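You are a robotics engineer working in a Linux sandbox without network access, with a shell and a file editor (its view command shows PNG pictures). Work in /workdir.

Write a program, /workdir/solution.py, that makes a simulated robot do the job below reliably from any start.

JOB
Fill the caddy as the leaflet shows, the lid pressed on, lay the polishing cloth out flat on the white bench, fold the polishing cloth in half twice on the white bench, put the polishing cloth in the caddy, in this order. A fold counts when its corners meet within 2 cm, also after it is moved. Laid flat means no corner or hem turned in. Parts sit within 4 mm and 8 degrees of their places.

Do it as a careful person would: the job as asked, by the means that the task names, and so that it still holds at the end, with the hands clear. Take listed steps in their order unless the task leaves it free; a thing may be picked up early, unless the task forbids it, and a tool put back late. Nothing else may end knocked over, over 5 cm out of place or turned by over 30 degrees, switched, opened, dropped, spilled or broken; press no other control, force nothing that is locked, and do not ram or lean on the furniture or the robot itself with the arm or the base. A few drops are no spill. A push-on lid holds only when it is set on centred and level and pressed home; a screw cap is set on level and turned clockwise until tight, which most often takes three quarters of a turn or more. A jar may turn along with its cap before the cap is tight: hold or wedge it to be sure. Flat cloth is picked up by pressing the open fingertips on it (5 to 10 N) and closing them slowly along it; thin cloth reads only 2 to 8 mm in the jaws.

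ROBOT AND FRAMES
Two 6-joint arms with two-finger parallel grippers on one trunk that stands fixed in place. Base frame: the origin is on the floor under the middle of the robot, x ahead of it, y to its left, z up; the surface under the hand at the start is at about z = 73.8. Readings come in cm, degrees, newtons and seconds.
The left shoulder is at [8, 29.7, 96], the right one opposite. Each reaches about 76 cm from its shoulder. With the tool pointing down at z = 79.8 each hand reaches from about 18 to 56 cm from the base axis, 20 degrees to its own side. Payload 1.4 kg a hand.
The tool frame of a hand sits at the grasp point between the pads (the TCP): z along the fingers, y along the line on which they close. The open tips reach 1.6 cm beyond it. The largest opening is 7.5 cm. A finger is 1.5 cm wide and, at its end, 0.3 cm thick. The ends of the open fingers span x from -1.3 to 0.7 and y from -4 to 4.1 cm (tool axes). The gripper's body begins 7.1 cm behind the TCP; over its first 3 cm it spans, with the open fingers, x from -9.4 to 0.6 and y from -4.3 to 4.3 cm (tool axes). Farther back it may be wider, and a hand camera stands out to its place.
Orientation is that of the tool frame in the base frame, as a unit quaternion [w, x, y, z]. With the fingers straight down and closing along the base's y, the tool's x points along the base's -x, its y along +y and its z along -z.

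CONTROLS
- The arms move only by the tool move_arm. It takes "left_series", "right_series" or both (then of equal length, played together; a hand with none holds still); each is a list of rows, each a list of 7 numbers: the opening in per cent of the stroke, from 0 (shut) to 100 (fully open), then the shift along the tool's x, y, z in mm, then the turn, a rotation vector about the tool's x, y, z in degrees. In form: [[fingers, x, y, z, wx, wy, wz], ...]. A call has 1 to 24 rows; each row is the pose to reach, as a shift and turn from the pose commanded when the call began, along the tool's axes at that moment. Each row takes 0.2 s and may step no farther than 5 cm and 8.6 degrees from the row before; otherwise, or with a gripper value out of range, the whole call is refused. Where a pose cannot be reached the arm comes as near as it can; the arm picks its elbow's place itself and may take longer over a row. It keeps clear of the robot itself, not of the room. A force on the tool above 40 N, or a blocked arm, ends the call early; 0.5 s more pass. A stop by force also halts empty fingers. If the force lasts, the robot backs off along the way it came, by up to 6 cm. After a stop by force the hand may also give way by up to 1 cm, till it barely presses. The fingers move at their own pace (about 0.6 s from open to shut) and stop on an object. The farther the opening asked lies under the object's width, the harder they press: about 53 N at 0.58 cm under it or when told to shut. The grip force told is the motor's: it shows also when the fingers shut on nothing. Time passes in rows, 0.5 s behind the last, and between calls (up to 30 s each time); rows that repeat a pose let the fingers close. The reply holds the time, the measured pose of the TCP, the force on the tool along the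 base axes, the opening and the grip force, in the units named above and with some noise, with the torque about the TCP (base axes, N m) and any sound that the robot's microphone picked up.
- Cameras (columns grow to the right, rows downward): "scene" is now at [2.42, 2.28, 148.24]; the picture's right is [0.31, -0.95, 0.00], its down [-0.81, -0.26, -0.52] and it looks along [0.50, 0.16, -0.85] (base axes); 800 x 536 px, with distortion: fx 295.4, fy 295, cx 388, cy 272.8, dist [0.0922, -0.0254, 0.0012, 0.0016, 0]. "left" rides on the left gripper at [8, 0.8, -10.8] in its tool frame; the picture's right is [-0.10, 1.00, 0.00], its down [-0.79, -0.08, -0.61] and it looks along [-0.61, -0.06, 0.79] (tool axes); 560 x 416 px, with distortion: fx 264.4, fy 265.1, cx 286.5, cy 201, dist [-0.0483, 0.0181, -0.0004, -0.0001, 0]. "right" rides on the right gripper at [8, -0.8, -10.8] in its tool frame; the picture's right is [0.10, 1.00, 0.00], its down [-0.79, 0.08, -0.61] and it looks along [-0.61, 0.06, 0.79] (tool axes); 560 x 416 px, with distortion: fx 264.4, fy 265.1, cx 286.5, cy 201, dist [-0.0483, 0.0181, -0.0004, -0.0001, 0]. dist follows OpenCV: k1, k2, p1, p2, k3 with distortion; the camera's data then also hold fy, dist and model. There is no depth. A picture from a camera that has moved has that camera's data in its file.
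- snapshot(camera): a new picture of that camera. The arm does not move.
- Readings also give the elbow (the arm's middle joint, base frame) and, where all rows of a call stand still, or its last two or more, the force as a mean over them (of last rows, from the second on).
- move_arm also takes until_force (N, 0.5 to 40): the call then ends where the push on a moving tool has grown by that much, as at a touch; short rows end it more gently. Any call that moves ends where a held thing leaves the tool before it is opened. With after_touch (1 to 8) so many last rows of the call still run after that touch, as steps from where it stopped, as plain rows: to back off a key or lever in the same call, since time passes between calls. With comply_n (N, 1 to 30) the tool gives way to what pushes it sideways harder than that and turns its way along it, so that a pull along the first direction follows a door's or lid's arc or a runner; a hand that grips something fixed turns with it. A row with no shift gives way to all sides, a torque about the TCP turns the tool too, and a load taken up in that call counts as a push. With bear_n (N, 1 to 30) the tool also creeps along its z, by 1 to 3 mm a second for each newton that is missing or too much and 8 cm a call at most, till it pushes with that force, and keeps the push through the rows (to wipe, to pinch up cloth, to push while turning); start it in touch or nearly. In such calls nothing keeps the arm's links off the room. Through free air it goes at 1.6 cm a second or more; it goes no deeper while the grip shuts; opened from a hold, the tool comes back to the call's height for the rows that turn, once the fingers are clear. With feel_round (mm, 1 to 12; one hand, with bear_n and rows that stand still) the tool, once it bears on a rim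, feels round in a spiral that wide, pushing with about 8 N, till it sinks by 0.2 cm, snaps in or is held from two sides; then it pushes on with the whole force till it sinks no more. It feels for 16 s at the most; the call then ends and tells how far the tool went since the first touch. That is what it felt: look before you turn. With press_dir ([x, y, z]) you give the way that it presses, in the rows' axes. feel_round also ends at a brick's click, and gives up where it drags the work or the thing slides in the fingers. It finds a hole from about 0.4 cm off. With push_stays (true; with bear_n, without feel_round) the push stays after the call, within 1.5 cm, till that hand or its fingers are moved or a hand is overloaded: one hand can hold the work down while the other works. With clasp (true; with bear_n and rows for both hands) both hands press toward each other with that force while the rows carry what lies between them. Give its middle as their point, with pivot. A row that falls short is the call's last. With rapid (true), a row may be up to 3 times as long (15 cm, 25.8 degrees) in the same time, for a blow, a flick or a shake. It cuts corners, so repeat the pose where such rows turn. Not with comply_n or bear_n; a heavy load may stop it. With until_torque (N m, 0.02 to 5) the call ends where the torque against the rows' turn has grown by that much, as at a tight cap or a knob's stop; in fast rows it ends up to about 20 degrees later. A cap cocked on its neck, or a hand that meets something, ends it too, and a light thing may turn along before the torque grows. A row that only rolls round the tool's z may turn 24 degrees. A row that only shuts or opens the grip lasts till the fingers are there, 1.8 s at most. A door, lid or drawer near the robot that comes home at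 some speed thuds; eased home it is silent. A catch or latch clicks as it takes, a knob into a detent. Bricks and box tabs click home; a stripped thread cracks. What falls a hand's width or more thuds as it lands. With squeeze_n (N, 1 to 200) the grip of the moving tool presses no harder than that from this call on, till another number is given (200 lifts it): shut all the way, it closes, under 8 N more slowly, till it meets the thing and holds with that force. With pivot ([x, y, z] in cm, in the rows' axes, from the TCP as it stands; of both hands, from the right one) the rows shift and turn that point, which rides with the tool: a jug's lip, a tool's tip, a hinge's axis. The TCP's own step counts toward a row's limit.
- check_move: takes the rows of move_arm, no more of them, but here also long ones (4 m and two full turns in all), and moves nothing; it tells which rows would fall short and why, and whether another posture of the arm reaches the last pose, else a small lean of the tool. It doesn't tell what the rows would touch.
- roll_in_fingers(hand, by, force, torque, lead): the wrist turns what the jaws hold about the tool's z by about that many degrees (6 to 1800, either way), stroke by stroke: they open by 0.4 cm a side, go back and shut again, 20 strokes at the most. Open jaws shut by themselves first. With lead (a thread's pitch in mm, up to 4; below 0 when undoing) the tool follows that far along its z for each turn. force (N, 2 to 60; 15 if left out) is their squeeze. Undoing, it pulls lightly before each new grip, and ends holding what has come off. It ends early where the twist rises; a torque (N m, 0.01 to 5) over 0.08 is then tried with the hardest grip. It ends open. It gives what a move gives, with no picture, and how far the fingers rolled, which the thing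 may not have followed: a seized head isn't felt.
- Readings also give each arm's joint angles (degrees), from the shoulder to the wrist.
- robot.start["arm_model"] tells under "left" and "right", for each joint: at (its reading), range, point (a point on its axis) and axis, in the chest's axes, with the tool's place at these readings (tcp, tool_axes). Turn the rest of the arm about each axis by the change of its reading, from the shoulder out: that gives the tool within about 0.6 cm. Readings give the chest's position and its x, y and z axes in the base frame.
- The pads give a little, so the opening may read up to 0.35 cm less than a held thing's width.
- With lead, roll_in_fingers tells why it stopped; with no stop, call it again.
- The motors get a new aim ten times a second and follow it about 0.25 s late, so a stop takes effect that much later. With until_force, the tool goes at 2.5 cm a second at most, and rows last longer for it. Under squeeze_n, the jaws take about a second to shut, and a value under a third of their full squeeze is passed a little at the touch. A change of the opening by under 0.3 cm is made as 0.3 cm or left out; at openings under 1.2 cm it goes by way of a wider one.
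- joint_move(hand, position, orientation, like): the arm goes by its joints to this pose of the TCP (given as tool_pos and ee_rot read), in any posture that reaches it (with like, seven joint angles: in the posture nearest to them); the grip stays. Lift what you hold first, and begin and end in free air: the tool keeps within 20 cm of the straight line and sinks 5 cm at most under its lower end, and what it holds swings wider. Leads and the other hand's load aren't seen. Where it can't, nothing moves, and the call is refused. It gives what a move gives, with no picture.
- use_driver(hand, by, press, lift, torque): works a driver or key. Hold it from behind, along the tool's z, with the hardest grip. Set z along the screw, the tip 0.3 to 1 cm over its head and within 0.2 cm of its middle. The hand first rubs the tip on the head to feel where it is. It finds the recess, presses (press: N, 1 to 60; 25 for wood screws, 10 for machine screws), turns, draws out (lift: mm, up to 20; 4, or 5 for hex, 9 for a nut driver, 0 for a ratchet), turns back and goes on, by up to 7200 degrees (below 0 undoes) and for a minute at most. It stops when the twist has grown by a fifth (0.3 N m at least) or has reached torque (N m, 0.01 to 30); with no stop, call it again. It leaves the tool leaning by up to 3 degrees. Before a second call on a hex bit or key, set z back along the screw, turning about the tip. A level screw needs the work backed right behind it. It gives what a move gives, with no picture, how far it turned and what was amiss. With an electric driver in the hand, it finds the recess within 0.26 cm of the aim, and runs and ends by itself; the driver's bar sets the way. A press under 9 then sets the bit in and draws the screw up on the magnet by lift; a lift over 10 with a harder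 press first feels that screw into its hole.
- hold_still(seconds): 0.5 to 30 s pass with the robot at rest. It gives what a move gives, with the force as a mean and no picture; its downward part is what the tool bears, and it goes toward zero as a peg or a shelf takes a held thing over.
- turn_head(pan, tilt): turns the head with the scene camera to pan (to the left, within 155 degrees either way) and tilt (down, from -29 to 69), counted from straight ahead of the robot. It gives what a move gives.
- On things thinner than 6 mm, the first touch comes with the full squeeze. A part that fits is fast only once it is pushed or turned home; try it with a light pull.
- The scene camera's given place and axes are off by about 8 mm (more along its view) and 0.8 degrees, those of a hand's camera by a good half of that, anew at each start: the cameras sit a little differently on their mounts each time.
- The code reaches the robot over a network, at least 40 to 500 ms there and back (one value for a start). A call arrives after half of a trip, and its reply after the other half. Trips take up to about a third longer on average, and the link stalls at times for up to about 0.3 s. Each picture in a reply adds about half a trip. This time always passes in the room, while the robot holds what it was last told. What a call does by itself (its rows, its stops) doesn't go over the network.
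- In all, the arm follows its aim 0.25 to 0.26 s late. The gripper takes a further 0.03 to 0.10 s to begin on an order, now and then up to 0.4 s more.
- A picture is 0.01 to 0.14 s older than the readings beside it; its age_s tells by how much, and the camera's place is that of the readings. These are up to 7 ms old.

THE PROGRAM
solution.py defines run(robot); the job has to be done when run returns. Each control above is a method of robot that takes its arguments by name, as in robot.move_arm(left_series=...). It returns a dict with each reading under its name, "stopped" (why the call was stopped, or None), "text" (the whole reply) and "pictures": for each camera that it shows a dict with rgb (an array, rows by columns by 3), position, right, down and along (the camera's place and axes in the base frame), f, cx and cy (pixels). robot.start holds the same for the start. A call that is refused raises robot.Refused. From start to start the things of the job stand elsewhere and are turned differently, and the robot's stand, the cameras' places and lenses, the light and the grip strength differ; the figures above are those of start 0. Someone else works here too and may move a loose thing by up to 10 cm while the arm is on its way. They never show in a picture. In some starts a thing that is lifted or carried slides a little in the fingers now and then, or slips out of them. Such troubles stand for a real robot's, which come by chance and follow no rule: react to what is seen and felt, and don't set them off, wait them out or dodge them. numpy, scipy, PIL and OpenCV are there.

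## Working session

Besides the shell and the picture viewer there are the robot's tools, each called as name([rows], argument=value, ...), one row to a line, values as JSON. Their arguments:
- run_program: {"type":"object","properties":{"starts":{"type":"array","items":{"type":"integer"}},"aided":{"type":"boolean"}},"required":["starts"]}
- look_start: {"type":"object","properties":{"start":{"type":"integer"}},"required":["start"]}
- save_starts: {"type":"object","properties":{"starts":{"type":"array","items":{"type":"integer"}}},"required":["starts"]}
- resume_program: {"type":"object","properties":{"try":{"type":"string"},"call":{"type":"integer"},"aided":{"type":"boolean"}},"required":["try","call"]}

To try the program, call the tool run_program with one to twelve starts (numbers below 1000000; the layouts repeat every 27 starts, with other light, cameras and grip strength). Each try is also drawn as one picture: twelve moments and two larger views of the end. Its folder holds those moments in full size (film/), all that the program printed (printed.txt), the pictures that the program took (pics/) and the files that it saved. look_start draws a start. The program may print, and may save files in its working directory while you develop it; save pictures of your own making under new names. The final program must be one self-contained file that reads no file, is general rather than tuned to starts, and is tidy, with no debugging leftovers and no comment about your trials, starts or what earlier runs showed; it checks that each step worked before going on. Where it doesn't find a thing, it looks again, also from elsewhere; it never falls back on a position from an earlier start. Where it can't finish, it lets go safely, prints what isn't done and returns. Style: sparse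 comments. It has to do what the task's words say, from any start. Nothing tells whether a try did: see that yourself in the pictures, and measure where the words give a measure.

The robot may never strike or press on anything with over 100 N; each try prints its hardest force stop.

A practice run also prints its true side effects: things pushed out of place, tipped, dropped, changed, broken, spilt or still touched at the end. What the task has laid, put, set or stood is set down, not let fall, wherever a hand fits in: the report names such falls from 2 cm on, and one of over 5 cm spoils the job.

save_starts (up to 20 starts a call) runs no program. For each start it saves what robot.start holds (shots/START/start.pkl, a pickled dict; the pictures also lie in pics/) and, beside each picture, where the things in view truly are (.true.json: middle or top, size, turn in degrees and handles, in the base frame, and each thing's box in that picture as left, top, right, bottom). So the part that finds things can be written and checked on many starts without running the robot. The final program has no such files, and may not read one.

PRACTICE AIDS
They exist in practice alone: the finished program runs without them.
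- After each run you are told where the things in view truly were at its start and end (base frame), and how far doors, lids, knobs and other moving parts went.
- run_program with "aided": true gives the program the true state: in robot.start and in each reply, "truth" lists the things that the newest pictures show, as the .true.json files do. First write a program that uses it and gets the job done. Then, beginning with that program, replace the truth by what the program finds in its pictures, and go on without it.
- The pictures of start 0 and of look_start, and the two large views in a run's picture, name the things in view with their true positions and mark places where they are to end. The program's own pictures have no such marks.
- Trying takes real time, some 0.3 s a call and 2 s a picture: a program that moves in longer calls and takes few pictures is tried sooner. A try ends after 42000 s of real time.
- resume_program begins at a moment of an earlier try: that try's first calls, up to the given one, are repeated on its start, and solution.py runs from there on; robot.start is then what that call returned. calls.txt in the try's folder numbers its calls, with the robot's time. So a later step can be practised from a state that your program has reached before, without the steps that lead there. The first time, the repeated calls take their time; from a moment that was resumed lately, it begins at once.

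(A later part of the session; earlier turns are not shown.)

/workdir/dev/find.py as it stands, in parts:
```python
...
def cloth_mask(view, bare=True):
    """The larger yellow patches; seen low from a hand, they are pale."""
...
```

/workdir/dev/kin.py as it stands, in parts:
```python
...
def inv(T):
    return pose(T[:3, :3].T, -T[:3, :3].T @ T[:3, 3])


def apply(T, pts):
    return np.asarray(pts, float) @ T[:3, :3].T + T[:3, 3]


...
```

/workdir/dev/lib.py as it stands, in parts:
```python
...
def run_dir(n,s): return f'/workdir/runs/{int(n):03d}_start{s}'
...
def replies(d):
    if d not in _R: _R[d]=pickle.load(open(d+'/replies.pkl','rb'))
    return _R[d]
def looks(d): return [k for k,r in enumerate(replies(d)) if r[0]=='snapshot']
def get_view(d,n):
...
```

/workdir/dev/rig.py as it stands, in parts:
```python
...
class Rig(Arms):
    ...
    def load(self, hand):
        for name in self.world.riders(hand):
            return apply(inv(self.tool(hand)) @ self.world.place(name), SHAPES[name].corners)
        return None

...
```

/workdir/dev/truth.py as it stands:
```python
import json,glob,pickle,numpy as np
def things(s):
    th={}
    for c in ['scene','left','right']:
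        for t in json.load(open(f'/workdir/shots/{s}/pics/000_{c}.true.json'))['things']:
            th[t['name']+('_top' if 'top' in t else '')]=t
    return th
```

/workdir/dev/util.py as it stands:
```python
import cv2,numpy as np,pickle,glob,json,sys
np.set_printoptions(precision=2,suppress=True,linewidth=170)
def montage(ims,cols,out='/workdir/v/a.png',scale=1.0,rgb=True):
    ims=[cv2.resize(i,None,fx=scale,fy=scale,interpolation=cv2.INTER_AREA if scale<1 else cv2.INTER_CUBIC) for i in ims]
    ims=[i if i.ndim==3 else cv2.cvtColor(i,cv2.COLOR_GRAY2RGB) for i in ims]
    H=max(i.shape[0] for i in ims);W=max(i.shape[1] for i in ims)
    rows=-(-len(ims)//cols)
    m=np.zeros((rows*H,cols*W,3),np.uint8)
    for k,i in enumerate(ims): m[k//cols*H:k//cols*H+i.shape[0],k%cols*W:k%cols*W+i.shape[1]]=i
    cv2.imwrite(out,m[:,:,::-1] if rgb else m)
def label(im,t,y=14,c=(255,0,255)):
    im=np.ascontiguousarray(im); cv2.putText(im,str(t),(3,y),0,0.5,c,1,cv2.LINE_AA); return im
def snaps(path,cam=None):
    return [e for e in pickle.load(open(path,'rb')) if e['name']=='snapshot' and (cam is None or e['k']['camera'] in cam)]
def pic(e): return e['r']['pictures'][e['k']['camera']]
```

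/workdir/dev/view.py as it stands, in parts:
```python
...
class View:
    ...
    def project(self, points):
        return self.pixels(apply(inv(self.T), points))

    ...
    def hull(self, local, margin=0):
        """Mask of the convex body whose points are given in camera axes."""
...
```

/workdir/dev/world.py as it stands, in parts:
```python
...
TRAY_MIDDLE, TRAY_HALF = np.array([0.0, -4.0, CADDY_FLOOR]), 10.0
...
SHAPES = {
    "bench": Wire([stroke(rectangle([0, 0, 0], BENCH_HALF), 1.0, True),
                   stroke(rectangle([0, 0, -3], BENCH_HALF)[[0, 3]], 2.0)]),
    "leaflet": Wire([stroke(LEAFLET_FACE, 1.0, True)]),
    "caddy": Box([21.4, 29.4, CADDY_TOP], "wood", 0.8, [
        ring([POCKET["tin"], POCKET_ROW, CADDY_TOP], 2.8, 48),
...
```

```bash
cd /workdir/dev; cat t53.py t55.py t68.py t69.py; cat lg; cat mkstate.py; cat c7.py c24.py; ls /workdir; ls /workdir/tries 2>/dev/null | tail -20; df -h /workdir | tail -1
```

```text
# corner positions per stage in the stack frame (u from fold-1 hems, v from fold-2 hems), layers A B C D, relative to B
import sys,glob,re,pickle,numpy as np
np.set_printoptions(precision=1,suppress=True,linewidth=200)
def P(l): return {int(k):np.array(list(map(float,v.split()))) for k,v in re.findall(r' (\d)\[([-\d. ]+)\]',l)}
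R={'F':[],'G':[],'S':[]}
for run in sys.argv[1:]:
  for d in sorted(glob.glob('/workdir/runs/%s_*'%run)):
    L=open(d+'/log.txt').read().splitlines()
    idx=[i for i,l in enumerate(L) if ' FOLD ' in l and ' tow ' in l]
    if not idx: continue
    L=L[idx[-1]:]; offs=[l for l in L if ' T ' in l and ' off ' in l]; lifts=[l for l in L if ' T ' in l and ' lift ' in l]
    folds=[l for l in L if ' FOLD ' in l and ' a' in l]
    if len(offs)<2: continue
    g=P(offs[1]); mv=list(P(lifts[0]))
    if len(g)<4 or len(mv)!=2: continue
    f=P([l for l in L if ' T ' in l and ' down ' in l][0]); top=max(f,key=lambda k:f[k][2]); bot=min(f,key=lambda k:f[k][2]); tops={top,(bot+2)%4}
    C=[k for k in mv if k in tops][0]; D=[k for k in mv if k not in tops][0]; B=(D+2)%4; A=(C+2)%4
    far=' a10' in folds[0]; G=np.array([g[k] for k in (A,B,C,D)])*[-1 if far else 1,1,1]; G[:,:2]-=G[1,:2].copy()
    out='%s %s G %s'%(d[-12:],folds[0].split()[4:7],' '.join(str(p) for p in G)); R['G'].append(G)
    if len(offs)>2 and len(P(offs[2]))==4:
        s=P(offs[2]); S=np.array([s[k] for k in (A,B,C,D)]); S[:,:2]-=S[1,:2].copy(); S[:,2]-=0.6
        S=min((S,S[:,[1,0,2]]),key=lambda X:np.abs(X-G).sum()); R['S'].append(S); out+='\n%33s S %s'%('',' '.join(str(p) for p in S))
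    print(out)
from scipy.spatial.distance import pdist
for k in 'GS':
    X=np.array(R[k]); m=np.median(X,0); print(k,'median',*m); Y=X-m*[1,1,0]
    print('  xy',np.array([pdist(x[:,:2]).max() for x in X]),'3D',np.array([pdist(x).max() for x in X]));print('  comp xy',np.array([pdist(x[:,:2]).max() for x in Y]),'3D',np.array([pdist(x).max() for x in Y]))
# head view of each corner of flat states, with lack and the true displacement
from lib import *
def state(f):
    s=pickle.load(open(f,'rb'));r=Folder.__new__(Folder);w=World.__new__(World);w.__dict__.update(s.pop('world'));r.__dict__.update(s);r.world=w;return r
def head(d,n):
    r=state(f'{d}/state_s{n}.pkl');v=get_view(d,max(k for k in looks(d) if k<=n));zone=r.bench@pose(p=[-12,0,0.1])
    bare=~v.hull(apply(inv(v.T)@r.world.place('caddy'),SHAPES['caddy'].corners),2)
    return r,v,Outline(v,zone,(27,49),bare),np.array(v.truth['polishing cloth']['own_corners'])
if __name__=='__main__':
  rows=[]
  for d in sorted(glob.glob('/workdir/runs/%s_*'%sys.argv[1])):
    L=[l.split() for l in open(d+'/log.txt') if len(l.split())>3]
    for i,w in enumerate(L):
        if w[2]=='CLOTH' and w[3]=='0' and float(w[7])<1.3:
            ks=[]
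            for x in L[i+1:]:
                if x[2]=='CLOTH': break
                if x[2]=='lack': ks.append((int(x[-1]),x[3]))
            if not ks: continue
            r,v,o,P=head(d,int(w[0]));C=[c for c,_ in o.hems()];idx=[np.argmin(norm(P-c.point)) for c in C]
            P=P+apply(r.world.place('caddy'),UP*1.5)-v.truth['caddy']['centre'];mid=np.array(v.truth['polishing cloth']['centre'])+P[0]-v.truth['polishing cloth']['own_corners'][0]
            for c,k in zip(C,idx): rows.append((21.0-norm((P[k]-mid)[:2]),P[k,2]-r.world.level,o.lack(c),[b for a,b in ks if a==k][:1],d[-3:],w[0],k,c.point[0]))
  rows.sort(key=lambda r:-r[0])
  for r in rows:
    if r[0]>1.3 or r[2]>0.85 or (r[3] and (r[3][0]=='None' or float(r[3][0])>0.85)): print('in %.1f z %.1f head %.1f close %s %s:%s c%d x%.0f'%(r[:3]+(''.join(r[3]),)+r[4:]))
  print(len(rows))
import glob,sys,re
for n in sys.argv[1:]:
  for d in sorted(glob.glob(f'/workdir/runs/{n}_start*')):
    out=''
    for l in open(d+'/log.txt'):
        l=' '.join(l.split());w=l.split()
        if 'CLOTH 1' in l: out+=' F1 f%s'%w[7]+(' '+re.search(r'MEET (\[.*?\])',l).group(1) if 'MEET' in l else '')
        if 'CLOTH 2' in l: out+=' F2 f%s xy%s'%(w[7],w[-1])
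        if len(w)>2 and w[2]=='sweep': out+=' (%s)'%' '.join(w[3:]).replace('right','r').replace('left','l')
        if len(w)>2 and w[2]=='END': out+=' END '+w[-1]
    print(d[-3:],out[:330])
# second fold: error budget from the T lines
import glob,sys,re,numpy as np
np.set_printoptions(precision=1,suppress=True,linewidth=220)
def parse(l):
    tip=np.array(re.search(r'tip \[(.*?)\]',l).group(1).split(),float)
    return tip,{int(k):np.array(v.split(),float) for k,v in re.findall(r' (\d)\[(.*?)\]',l)},re.search(r' b (-?\d+)',l).group(1),int(l.split()[0])
rows=[]
for n in sys.argv[1:]:
  for d in sorted(glob.glob(f'/workdir/runs/{n}_start*')):
    L=open(d+'/log.txt').read().splitlines();i=[k for k,l in enumerate(L) if 'CLOTH 2' in l]
    if not i: continue
    T=[l for l in L[:i[0]] if ' T ' in l];F=[l for l in L[:i[0]] if 'FOLD' in l][-1].split()
    (tl,Pl,_,nl),(td,Pd,b,nd),(to,Po,_,no)=map(parse,T[-3:])
    held=[k for k in Pl if k in Pd and k in Po];mate=[k for k in Pd if k not in Pl and k in Po]
    if len(held)!=2 or len(mate)!=2: print(d[-3:],'?');continue
    m=lambda P,ks:np.mean([P[k] for k in ks],0)
    row=np.r_[m(Pl,held)-tl,m(Pd,held)-td,td,m(Pd,mate)[:2],(m(Po,held)-m(Pd,held))[:2],(m(Po,held)-m(Po,mate))[:2]]
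    if F[6]!='a3': rows.append(row)
    print(re.sub(r' +',' ',' '.join(map(str,[d[-3:],nl,nd,no,*F[4:7],'b'+b,'lift',row[:3],'down',row[3:6],'tip',row[6:9],'mate',row[9:11],'rel',row[11:13],'miss',row[13:]]))).replace('[ ','['))
print(np.median(rows,0));print(np.std(rows,0))
#!/bin/bash
# lg run start from to [exclude]
d=$(ls -d /workdir/runs/$(printf %03d $1)_start$2* | head -1)
awk -v a=$3 -v b=$4 '$1+0>=a&&$1+0<=b' $d/log.txt | grep -v "${5:-zzzz}" | cut -c1-${6:-130} | tr -s ' '
import sys,pickle,base64,zlib,glob,numpy as np
# mkstate run:start:stage ...  -> dev/state.py
S=[]
for a in sys.argv[1:]:
    n,s,st=a.split(':');d=glob.glob(f'/workdir/runs/{int(n):03d}_start{s}*')[0]
    S.append(pickle.load(open(f'{d}/state_{st}.pkl','rb')));S[-1]['clock']=[float(l.split()[1][:-1]) for l in open(d+'/log.txt') if l.strip().endswith('STAGE '+st)][0]
open('/workdir/dev/state.py','w').write('''

import pickle, base64, zlib
_STATES = %r
def restore(cls, robot):
    rig = cls.__new__(cls); Arms.__init__(rig, robot); q = dict(rig.q)
    s = min(pickle.loads(zlib.decompress(base64.b64decode(_STATES))), key=lambda s: abs(s['clock'] - robot.start['clock']) + sum(norm(s['q'][h] - q[h]) for h in HANDS))
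    w = World.__new__(World); w.__dict__.update(s.pop('world')); rig.__dict__.update(s); rig.world = w; rig.q = w.q = q
    rig.__dict__.setdefault('stance', {}); rig.__dict__.setdefault('released', []); rig.__dict__.setdefault('fumbled', []); rig.__dict__.setdefault('wary', 0)
    if sum(norm(s['q'][h] - q[h]) for h in HANDS) > 0.3:
        for h in HANDS: rig.synced[h] = False; rig.grip[h] = rig.gap(h); rig.sync(h)
    return rig
''' % base64.b64encode(zlib.compress(pickle.dumps(S))))

def run(robot):
    rig = restore(Folder, robot); sides = rig.sides
    for _ in range(6):
        outline = rig.see_cloth()
        if sides and outline.flaw(sides) > 2.5: break
        try:
            if len(sides) == 2:
                if rig.stow(outline): break
            elif sides: rig.fold_again(outline)
            else: rig.fold_once(outline)
        except Slip as slip:
            dbg("slip", rig, slip); rig.put_down()
    rig.park(); dbg("end", rig)
MAXN = 7; DOWN = 1; LIMIT = 1500

def run(robot):
    rig = restore(Folder, robot); sides = rig.sides
    if len(sides) == 1: rig.fold_again(rig.see_cloth())
    outline = rig.see_cloth()
    loose = max(outline.hem(sides[0]), key=lambda corner: corner.point @ sides[1])
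    rig.corners_apart(loose)
    dbg("end", rig)
MAXN = 7; DOWN = 1; LIMIT = 1500
dev
pics
runs
shots
solution.py
start0
v
/dev/vda        252G   11G   71G  13% /
```

```bash
cd /workdir/dev; python t68.py 129 | cut -c1-260; python t53.py 129; python t69.py 129; python - <<'E'
import pickle,glob
d=glob.glob('/workdir/runs/129_start202*')[0]
R=pickle.load(open(d+'/replies.pkl','rb'))
t=[r for r in R if r[2].get('truth')][-1][2]['truth']
print([x for x in (t['things'] if isinstance(t,dict) else t) if 'cloth' in x['name']])
E
ls /workdir/runs | awk -F_ '{print $1}' | uniq -c | tail -15 | tr '\n' ' '
```

```text
189  END 21.4
191  (r 15 7.00 0.10) (r 22 7.00 0.00) (r 10 0.24 0.40) (r 15 7.00 0.10) (r 22 7.02 0.00) (r 10 7.04 0.00) (r 18 1.20 0.30) (r 15 6.98 0.20) (r 22 0.24 0.80)
196  (l 15 0.21 0.90) (r 15 0.21 1.40) F1 f0.54 [1.4 1.4] (l 15 0.30 1.80) F2 f2.22 xy2.8 F2 f1.85 xy3.0 (r 15 0.46 3.00) END 3.2
198  (l 15 7.16 0.50) (l 22 7.00 0.00) (l 10 7.00 0.00) (l 18 0.26 0.00) (r 15 7.03 0.00) (r 22 7.03 0.00) (r 10 0.00 0.50) (r 18 0.26 0.60) F1 f0.74 [1.8 2.5] (l 15 1.25 2.20) F2 f0.81 xy1.9 F2 f0.42 xy1.5 (r 15 0.49 2.20) END 3.2
200  (l 15 0.20 1.30) (r 15 0.20 1.50) F1 f0.57 [0.8 0.2] (l 15 0.26 1.10) F2 f0.81 xy1.1 F2 f0.58 xy1.1 (r 15 0.49 2.30) END 1.7
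202  (l 15 7.00 0.50) (l 22 7.00 0.50) (l 10 0.20 0.80) (r 15 0.20 1.40) F1 f0.47 [0.7 1.4] (l 15 0.30 1.50) F2 f0.81 xy2.1 F2 f1.16 xy2.1 (r 15 0.45 2.40) END 2.4
205  (r 15 0.20 1.00) (l 15 7.03 0.50) (l 22 7.03 0.60) (l 10 0.20 0.70) F1 f0.40 [1. 1.7] (l 15 0.29 1.70) F2 f0.90 xy1.8 F2 f0.96 xy1.8 F2 f0.93 xy1.8 (r 15 0.49 2.40) END 2.5
207  (l 15 0.22 1.10) (r 15 0.22 1.50) F1 f0.89 [1.3 0.6] (l 15 0.32 1.50) F2 f0.92 xy2.1 F2 f0.72 xy2.0 (r 15 0.50 3.50) END 2.0
211  (l 15 0.21 1.30) (r 15 0.21 1.70) F1 f0.47 [0.4 0.7] (l 15 0.27 1.30) F2 f0.93 xy2.4 F2 f1.26 xy2.4 (r 15 6.99 0.80) (r 22 1.22 0.90) END 32.0
212  (l 15 0.20 1.40) (r 15 0.20 1.40) F1 f0.46 [0.8 0.6] (l 15 0.29 1.00) F2 f0.62 xy1.3 F2 f0.89 xy1.2 (r 15 0.48 3.00) END 1.1
213  (r 15 6.97 0.00) (r 22 6.97 0.40) (r 10 6.97 0.10) (r 18 0.22 0.00) (l 15 7.02 0.00) (l 22 7.00 0.00) (l 10 7.02 0.00) (l 18 0.20 0.00) F1 f0.61 [1.2 1.5] (l 15 0.29 1.50) F2 f0.93 xy0.9 F2 f0.71 xy0.9 (r 15 0.48 2.70) END 1.1
214 
129_start196 ['l', 't12', 'a11'] G [0.3 0.1 0.1] [0. 0. 1.] [-2.2 -1.2  0.7] [-2.4 -0.8  1.2]
                                  S [-0.5 -0.2  0.5] [0.  0.  1.2] [ 2.7 -0.7  0.4] [ 2.5 -0.3  1.1]
129_start198 ['l', 't24', 'a11'] G [ 1.  -0.2  0.1] [0.  0.  2.1] [-0.7 -0.9  0.3] [-0.5 -0.3  1.6]
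                                  S [ 0.2 -0.2  0.1] [0.  0.  1.3] [ 3.  -1.2  0.1] [ 1.2 -0.2  1.3]
129_start200 ['l', 't24', 'a11'] G [ 0.3 -0.2  0.4] [0.  0.  0.7] [-0.3  0.   1.2] [0.5 0.9 1. ]
                                  S [ 0.1 -0.5  0.6] [0.  0.  0.7] [-0.2  0.2  1. ] [-0.8  1.   0.9]
129_start202 ['l', 't12', 'a11'] G [1.4 1.4 0.9] [0.  0.  0.1] [ 1.1 -0.7  0.8] [1.8 0.  0.9]
                                  S [ 1.2 -1.9  0.6] [0.  0.  0.2] [-0.1 -1.3  0.9] [ 1.  -2.2  0.8]
129_start205 ['l', 't24', 'a11'] G [1.5 0.9 0.1] [0.  0.  0.2] [0.8 0.6 1.5] [1.5 1.1 1.6]
                                  S [ 0.3 -1.1  0.1] [0.  0.  0.3] [ 0.8 -1.1  1.3] [ 1.6 -1.9  1.6]
129_start207 ['l', 't24', 'a11'] G [ 0.9 -0.3  0.7] [0.  0.  0.6] [ 1.6 -0.7  1.3] [1.7 1.3 2. ]
                                  S [ 0.1 -0.5  1.1] [0. 0. 1.] [-0.8 -1.   1.7] [ 1.  -1.8  1.9]
129_start211 ['l', 't24', 'a11'] G [0.4 0.4 0.5] [0.  0.  0.6] [-0.6 -1.7  0.6] [-0.1 -0.9  0.8]
129_start212 ['l', 't24', 'a11'] G [ 0.2 -0.3  0.1] [0.  0.  0.3] [-0.8 -0.9  0.4] [ 0.3 -0.2  0.8]
                                  S [ 0.1 -0.6  0.1] [0.  0.  0.3] [ 0.8 -0.7  0.5] [ 0.4 -0.2  0.8]
129_start213 ['l', 't12', 'a11'] G [-0.1 -0.9  0.8] [0.  0.  0.6] [0.2 0.  1.2] [0.1 0.  1. ]
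                                  S [-0.3  0.   0.6] [0.  0.  0.5] [ 0.7 -0.4  1.2] [ 0.4 -0.1  1.2]
G median [ 0.4 -0.2  0.4] [0.  0.  0.6] [-0.3 -0.7  0.8] [0.3 0.  1. ]
  xy [2.8 1.8 1.2 2.1 1.9 2.1 2.3 1.3 0.9] 3D [3.1 2.2 1.3 2.1 2.3 2.6 2.3 1.4 1. ]
  comp xy [2.8 1.4 0.9 1.9 1.7 1.9 1.6 0.5 1.7] 3D [3.  2.1 1.1 2.  2.1 2.4 1.6 0.7 1.8]
S median [ 0.1 -0.5  0.6] [0.  0.  0.6] [ 0.8 -0.9  0.9] [ 1.  -0.2  1.2]
  xy [3.2 3.2 1.7 2.4 2.5 2.1 1.1 1.1] 3D [3.2 3.4 1.8 2.5 2.8 2.2 1.1 1.2]
  comp xy [2.6 2.3 2.2 2.2 1.8 2.1 0.7 0.6] 3D [2.6 2.6 2.2 2.2 2.2 2.1 0.9 0.9]
196 569 574 577 l t12 a11 b24 lift [3.6 -0.2 1.5] down [2.8 -0.8 1.7] tip [9.6 2.4 1.8] mate [14.8 0.4] rel [0. -2.2] miss [-2.4 -1. ]
198 480 485 489 l t24 a11 b16 lift [2.6 -0.8 1.6] down [2.7 -0.3 1.9] tip [10. 2.1 2.1] mate [14.3 0.1] rel [0.5 -2.2] miss [-1.1 -0.5]
200 427 432 435 l t24 a11 b28 lift [3.4 -1.4 -0.7] down [3.6 -1.2 -0.4] tip [10.1 2.2 2. ] mate [14. 0.2] rel [0.3 -0.3] miss [-0.1 0.6]
202 379 384 387 l t12 a11 b32 lift [4.4 -0.4 1.5] down [4.2 -0.9 1.5] tip [10.2 1.8 2.7] mate [13.9 0.7] rel [0.5 -1.2] miss [0.8 -1. ]
205 449 454 457 l t24 a11 b28 lift [3.9 -1.2 0.3] down [4.2 -0.2 1.1] tip [10.1 1.9 2.4] mate [13.8 0. ] rel [-0.1 -1.2] miss [0.4 0.4]
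207 569 574 577 l t24 a11 b28 lift [3.7 -0.9 0.2] down [4.1 -0.3 1.2] tip [10.3 1.7 2.8] mate [13.1 -0.4] rel [0.1 -1.4] miss [1.2 0.4]
211 368 374 377 l t24 a11 b20 lift [2.2 -0.6 1.5] down [2.8 -1.4 2.2] tip [10.3 2. 2.8] mate [13.9 0.1] rel [0.3 -2. ] miss [-0.6 -1.5]
212 389 394 397 l t24 a11 b36 lift [4.2 -0.8 1.1] down [3.9 -1. 0.8] tip [10.2 1.9 2.8] mate [14.6 0.4] rel [0.1 -0.9] miss [-0.3 -0.4]
213 494 499 502 l t12 a11 b36 lift [3.9 -0. 1.1] down [4. -0.9 0.1] tip [10.1 1.8 2.6] mate [14.1 0.2] rel [0.3 -0.4] miss [0.2 0.5]
[ 3.7 -0.8  1.1  3.9 -0.9  1.2 10.1  1.9  2.6 14.   0.2  0.3 -1.2 -0.1 -0.4]
[0.7 0.4 0.7 0.6 0.4 0.8 0.2 0.2 0.4 0.5 0.3 0.2 0.7 1.  0.7]
[{'name': 'polishing cloth', 'centre': [43.2, -21.9, 75.3], 'corners': [[52.8, -26.7, 76.2], [48.0, -13.3, 76.5], [33.8, -18.1, 75.7], [38.9, -31.7, 75.6]], 'top_z': 77.3, 'own_corners': [[33.8, -18.1, 75.7], [34.4, -16.8, 75.8], [35.6, -16.5, 75.1], [34.1, -18.2, 75.5]], 'lies_open': 0.27}]
      1 118       1 119       1 120       1 121       1 122       1 123       1 124       1 125      12 126      12 127       1 128      12 129       1 130       1 131       1 132 
```

```bash
cd /workdir/dev; cat lib.py sh.py; grep -n "def cloth_mask" -A22 find.py; grep -n "TRAY\|CADDY_" shapes.py | head; grep -n "def unload" -A14 parts.py; ./lg 129 212 425 470 'route\|follow\|obs\|touch' 150
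```

```text
import sys,time,os; sys.path.insert(0,'/workdir/dev')
from util import *
from truth import things
MODS=[m for m in ('kin','view','shapes','body','world','find','rig','parts','outline','hands','cloth','job') if os.path.exists(f'/workdir/dev/{m}.py')]
def dbg(*a,**k): pass
for m in MODS: exec(compile(open(f'/workdir/dev/{m}.py').read(),f'/workdir/dev/{m}.py','exec'))
NAMES={'tin':'beeswax tin','lid':'tin lid','brush':'round wax brush','flask':'small oil flask','cork':'cork block','stand':'brush stand','caddy':'caddy'}
def joints(st,h):
    a=st[h+'_joint angles'];s=SIDE[h]
    return np.array([-s*a[0],a[1],a[3],a[4],s*(a[5]-90),-s*a[6]])
def mask_robot(v,st):
    B=inv(v.T);m=v.hull(apply(B,SHELF.corners+SHELF_AT),3)
    for h in HANDS:
        q=joints(st,h)
        for a,b,r in limbs(h,q): m|=v.hull(apply(B,np.vstack([a+BALL*(r+.7),b+BALL*(r+.7)])),3)
        for P in gripper_parts(7.5): m|=v.hull(apply(B@fk(h,q),P),5)
    v.clear=~m
def draw(v,shape,T,im,c=(255,0,255)):
    _,px,_=edge_pixels(v,shape,T)
    for p in np.round(px).astype(int): im[p[1],p[0]]=c
def run_dir(n,s): return f'/workdir/runs/{int(n):03d}_start{s}'
_R={}
def replies(d):
    if d not in _R: _R[d]=pickle.load(open(d+'/replies.pkl','rb'))
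    return _R[d]
def looks(d): return [k for k,r in enumerate(replies(d)) if r[0]=='snapshot']
def get_view(d,n):
    name,k,r=replies(d)[n];cam=k['camera'];p=dict(r['pictures'][cam])
    F=[f for f in sorted(glob.glob(d+'/pics/*.png'),key=lambda f:int(os.path.basename(f).split('_')[0])) if not os.path.basename(f).startswith('000')]
    L=looks(d);p['rgb']=cv2.imread(F[L.index(n)-len(L)])[:,:,::-1].copy()
    v=View(p);v.hand=None if cam=='scene' else cam;i=v.info=r.get('view');v.n=n
    if i:
        v.T=i['T'];v.white=i['white'];v.clear=np.unpackbits(i['clear'])[:v.height*v.width].reshape(v.height,v.width)>0
    t=r.get('truth');v.truth={x['name']+('_top' if 'top' in x else ''):x for x in ((t['things'] if isinstance(t,dict) else t) if t else [])}
    return v
from lib import *
# sh.py cols scale run:start:call,call ...
ims=[]
for a in sys.argv[3:]:
    n,s,c=a.split(':');d=run_dir(n,s)
    for k in c.split(','):
        if '-' in k and k[0].isdigit():
            lo,hi=map(int,k.split('-'));ks=[x for x in looks(d) if lo<=x<=hi]
        elif k.isdigit(): ks=[int(k)]
        else:
            ims+=[label(cv2.imread(f)[:,:,::-1],os.path.basename(f)[:-4]) for f in sorted(glob.glob(f'{d}/{k}*.jpg'))];continue
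        for x in ks:
            im=get_view(d,x).rgb
            if im.shape[1]==800: im=im[20:436,120:680]
            ims.append(label(im,f'{s}:{x}'))
montage(ims,int(sys.argv[1]),scale=float(sys.argv[2]))
173:def cloth_mask(view, bare=True):
174-    """The larger yellow patches; seen low from a hand, they are pale."""
175-    maps = colour_maps(view)
176-    mask = np.uint8((cv2.blur(maps["cloth"] + maps["sheen"] * bool(view.hand), (3, 3)) > 0.5) & bare)
177-    _, labels, stats, _ = cv2.connectedComponentsWithStats(mask)
178-    areas = np.r_[0, stats[1:, cv2.CC_STAT_AREA]]
179-    return (areas > max(40, 0.03 * areas.max()))[labels]
180-
181-
182-def heap_points(view, bench, bare):
183-    """Points in the crumpled cloth, to keep clear of."""
184-    grid = plane_grid(bench @ pose(p=UP * 2), BENCH_HALF, 1.5).reshape(-1, 3)
185-    mask = ndimage.binary_erosion(cloth_mask(view, bare), iterations=3)
186-    return grid[sample(np.float32(mask), view.project(grid)) > 0.5]
463:    def unload(self):
464-        """After a mishap: puts down what a hand may still hold."""
465-        for name, hand in [(name, hand) for hand in HANDS for name in self.world.riders(hand)]:
466-            if self.gap(hand) > 1.0:
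467-                tool, here = self.tool(hand), self.world.place(name)
468-                R = rot_vec(np.degrees(np.cross(here[:3, 2], UP)) * (here[2, 2] > 0.9)) @ here[:3, :3]
469-                drop = -(SHAPES[name].corners @ R[2]).min()
470-                for spot in sorted(self.free_spots(name, 6), key=lambda spot: norm(spot - here[:3, 3])):
471-                    T = pose(rot_z(heading(spot - arm_root(hand)) - heading(tool[:3, 3] - arm_root(hand))) @ R, spot + UP * drop)
472-                    q = self.solve(hand, self.tool_for(hand, name, T))
473-                    if q is not None and self.room(hand, [q], self.gap(hand) + 1)[0] > 0.3:
474-                        self.set_down(hand, name, T)
475-                        break
476-                else:
477-                    self.land(hand, name, pose(here[:3, :3], np.r_[here[:2, 3], self.world.level + drop]))
426 824s T r lift 0.48 tip [3.1 3.1 2.7] b 45 l 0 0[1.7 1.7 5.0] 1[0.9 2.2 5.4] 2[1.6 1.2 5.9] 3[1.1 2.2 4.9] 
430 836s T r lift 0.48 tip [6.9 6.6 28.6] b 24 l 0 0[5.9 5.9 31.3] 1[5.2 6.5 31.7] 2[6.0 5.7 32.3] 3[5.3 6.3 31.3] 
437 858s T r down 0.48 tip [3.4 3.2 2.8] b 45 l 0 0[2.0 1.6 5.1] 1[1.2 2.1 5.4] 2[1.8 1.3 5.9] 3[1.5 2.1 4.9] 
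440 862s T r off 3.98 tip [2.3 1.9 10.2] b 0 l 0 0[0.9 -0.3 0.9] 1[0.2 0.5 1.1] 2[0.7 0.1 1.4] 3[0.3 -0.2 0.7] MEET [0.6 0.7] all 1.1 xy 1.1
442 866s END MEET [0.6 0.7] all 1.1 xy 1.1
```

```bash
cd /workdir/dev; grep -n "^TRAY\|^CADDY_" *.py | head; python - <<'E'
from lib import *
ims=[]
for s in (212,196,198,200,202,205,207,211,213):
    d=run_dir(129,s);v=get_view(d,looks(d)[-1]);x,y=v.project(apply(v.info['things']['caddy'],TRAY_MIDDLE)).astype(int)
    a=cv2.getRectSubPix(v.rgb,(150,130),(float(x),float(y)));m=cv2.getRectSubPix(np.uint8(cloth_mask(v))*255,(150,130),(float(x),float(y)))
    a=cv2.resize(a,None,fx=2.4,fy=2.4,interpolation=cv2.INTER_CUBIC);m=cv2.resize(m,None,fx=2.4,fy=2.4,interpolation=0)
    cv2.drawContours(a,cv2.findContours(m,cv2.RETR_LIST,1)[0],-1,(255,0,255),1);ims.append(label(a,str(s)))
montage(ims,3,scale=1)
E
```

```text
world.py:5:CADDY_TOP, CADDY_FLOOR = 3.0, 0.6
world.py:8:TRAY_MIDDLE, TRAY_HALF = np.array([0.0, -4.0, CADDY_FLOOR]), 10.0
```

View /workdir/v/a.png

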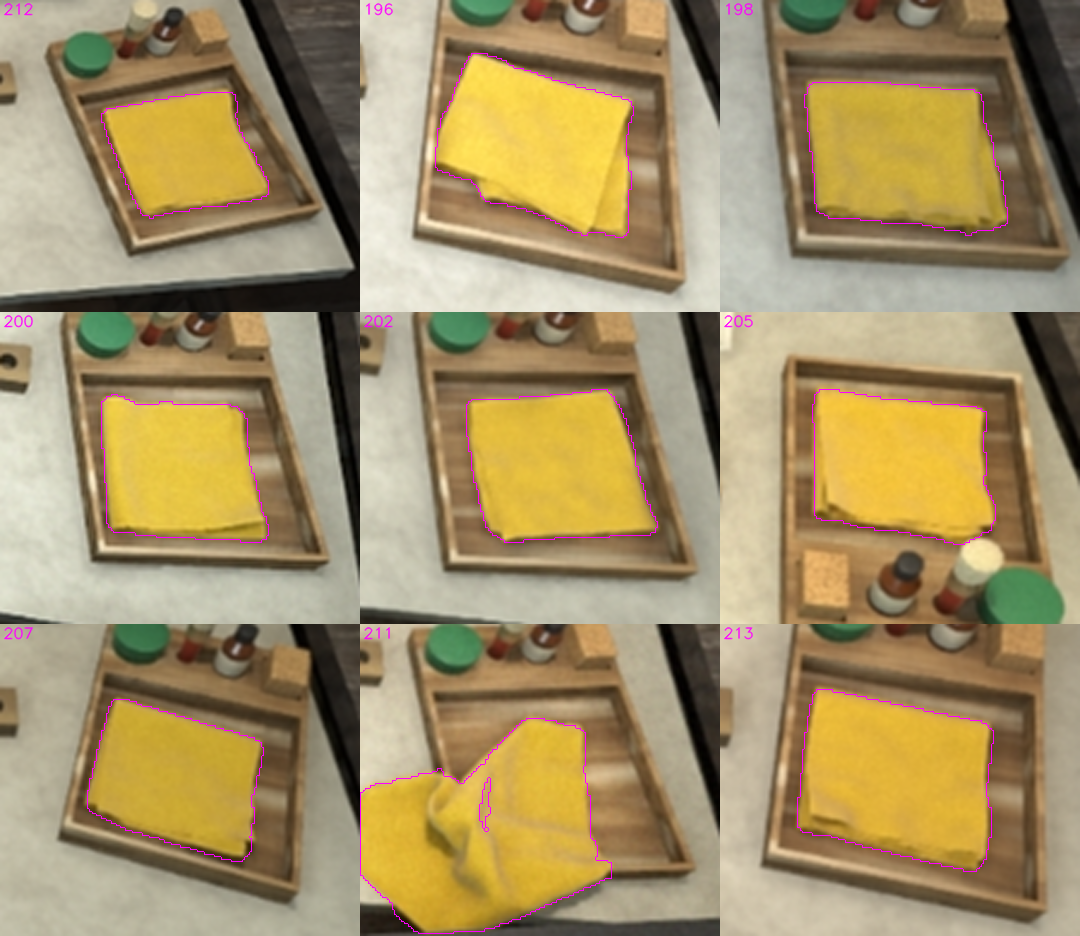

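```bash
cd /workdir/dev; for f in cloth hands outline; do cp $f.py bak/${f}_132.py; done; python - <<'E'
from lib import *
# does the wood ever pass as cloth?
out=[]
for d in sorted(glob.glob('/workdir/runs/12[679]_start*')):
    L=[k for k in looks(d) if replies(d)[k][1]['camera']=='scene' and replies(d)[k][2].get('view') and 'caddy' in replies(d)[k][2]['view']['things'] and replies(d)[k][2]['view']['white'] is not None]
    if len(L)<6: continue
    v=get_view(d,L[-4]);h=v.hull(apply(inv(v.T)@v.info['things']['caddy'],SHAPES['caddy'].corners),2)
    out.append('%s:%d'%(d[-3:],(cloth_mask(v,v.clear)&h).sum()));_=replies.__globals__['_R'].clear()
print(*out)
E
cat view.py | sed -n 1,200p | grep -n "def \|^class"; grep -n "FINGER_OUTLINE\|def gripper_parts" -A3 kin.py body.py shapes.py world.py | head -50
```

```text
171:0 173:0 174:0 175:0 177:0 178:0 181:0 182:0 183:0 184:0 186:0 187:0 191:0 196:0 198:0 200:0 202:0 205:0 207:0 211:0 212:0 213:0 214:0
5:class View:
8:    def __init__(self, picture):
20:    def pixels(self, local):
30:    def project(self, points):
33:    def rays(self, px):
39:    def at_height(self, px, z):
43:    def shows(self, px):
48:    def hull(self, local, margin=0):
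60:def sample(image, px):
body.py:6:FINGER_OUTLINE = np.array([[0.77, 1.96, -4.86], [0.7, 0.67, -1.58], [0.64, 0.13, 1.55], [0.0, 0, 1.37],
body.py-7-                           [-0.65, 0, 1.26], [-2.12, 0, -0.54], [-4.02, 0, -3.57]])
body.py-8-FINGER_BODY = np.array([[x, y, z] for z, far, thick in (
body.py-9-    (1.4, -0.65, 0.3), (0.6, -1.25, 0.4), (-0.3, -2.0, 0.5), (-1.3, -2.6, 0.7), (-2.4, -3.3, 1.05),
--
body.py:25:def gripper_parts(gap):
body.py-26-    return both_fingers(FINGER_BODY, gap) + both_fingers(FINGER_SLIDE, gap) + [PALM]
body.py-27-
body.py-28-
--
body.py:31:    return -(np.vstack(both_fingers(FINGER_OUTLINE[2:], gap)) @ R[2, :3]).min()
body.py-32-
body.py-33-
body.py-34-def limbs(hand, q):
--
world.py:180:        shape = Wire([stroke(P, 0.3) for P in both_fingers(FINGER_OUTLINE, gap)])
world.py-181-        return self.match(view, shape, lambda x: inv(self.mount(view.hand, x)), [(view.hand, "mount")],
world.py-182-                          0.7, [0.04] * 3 + [0.3] * 3)
```

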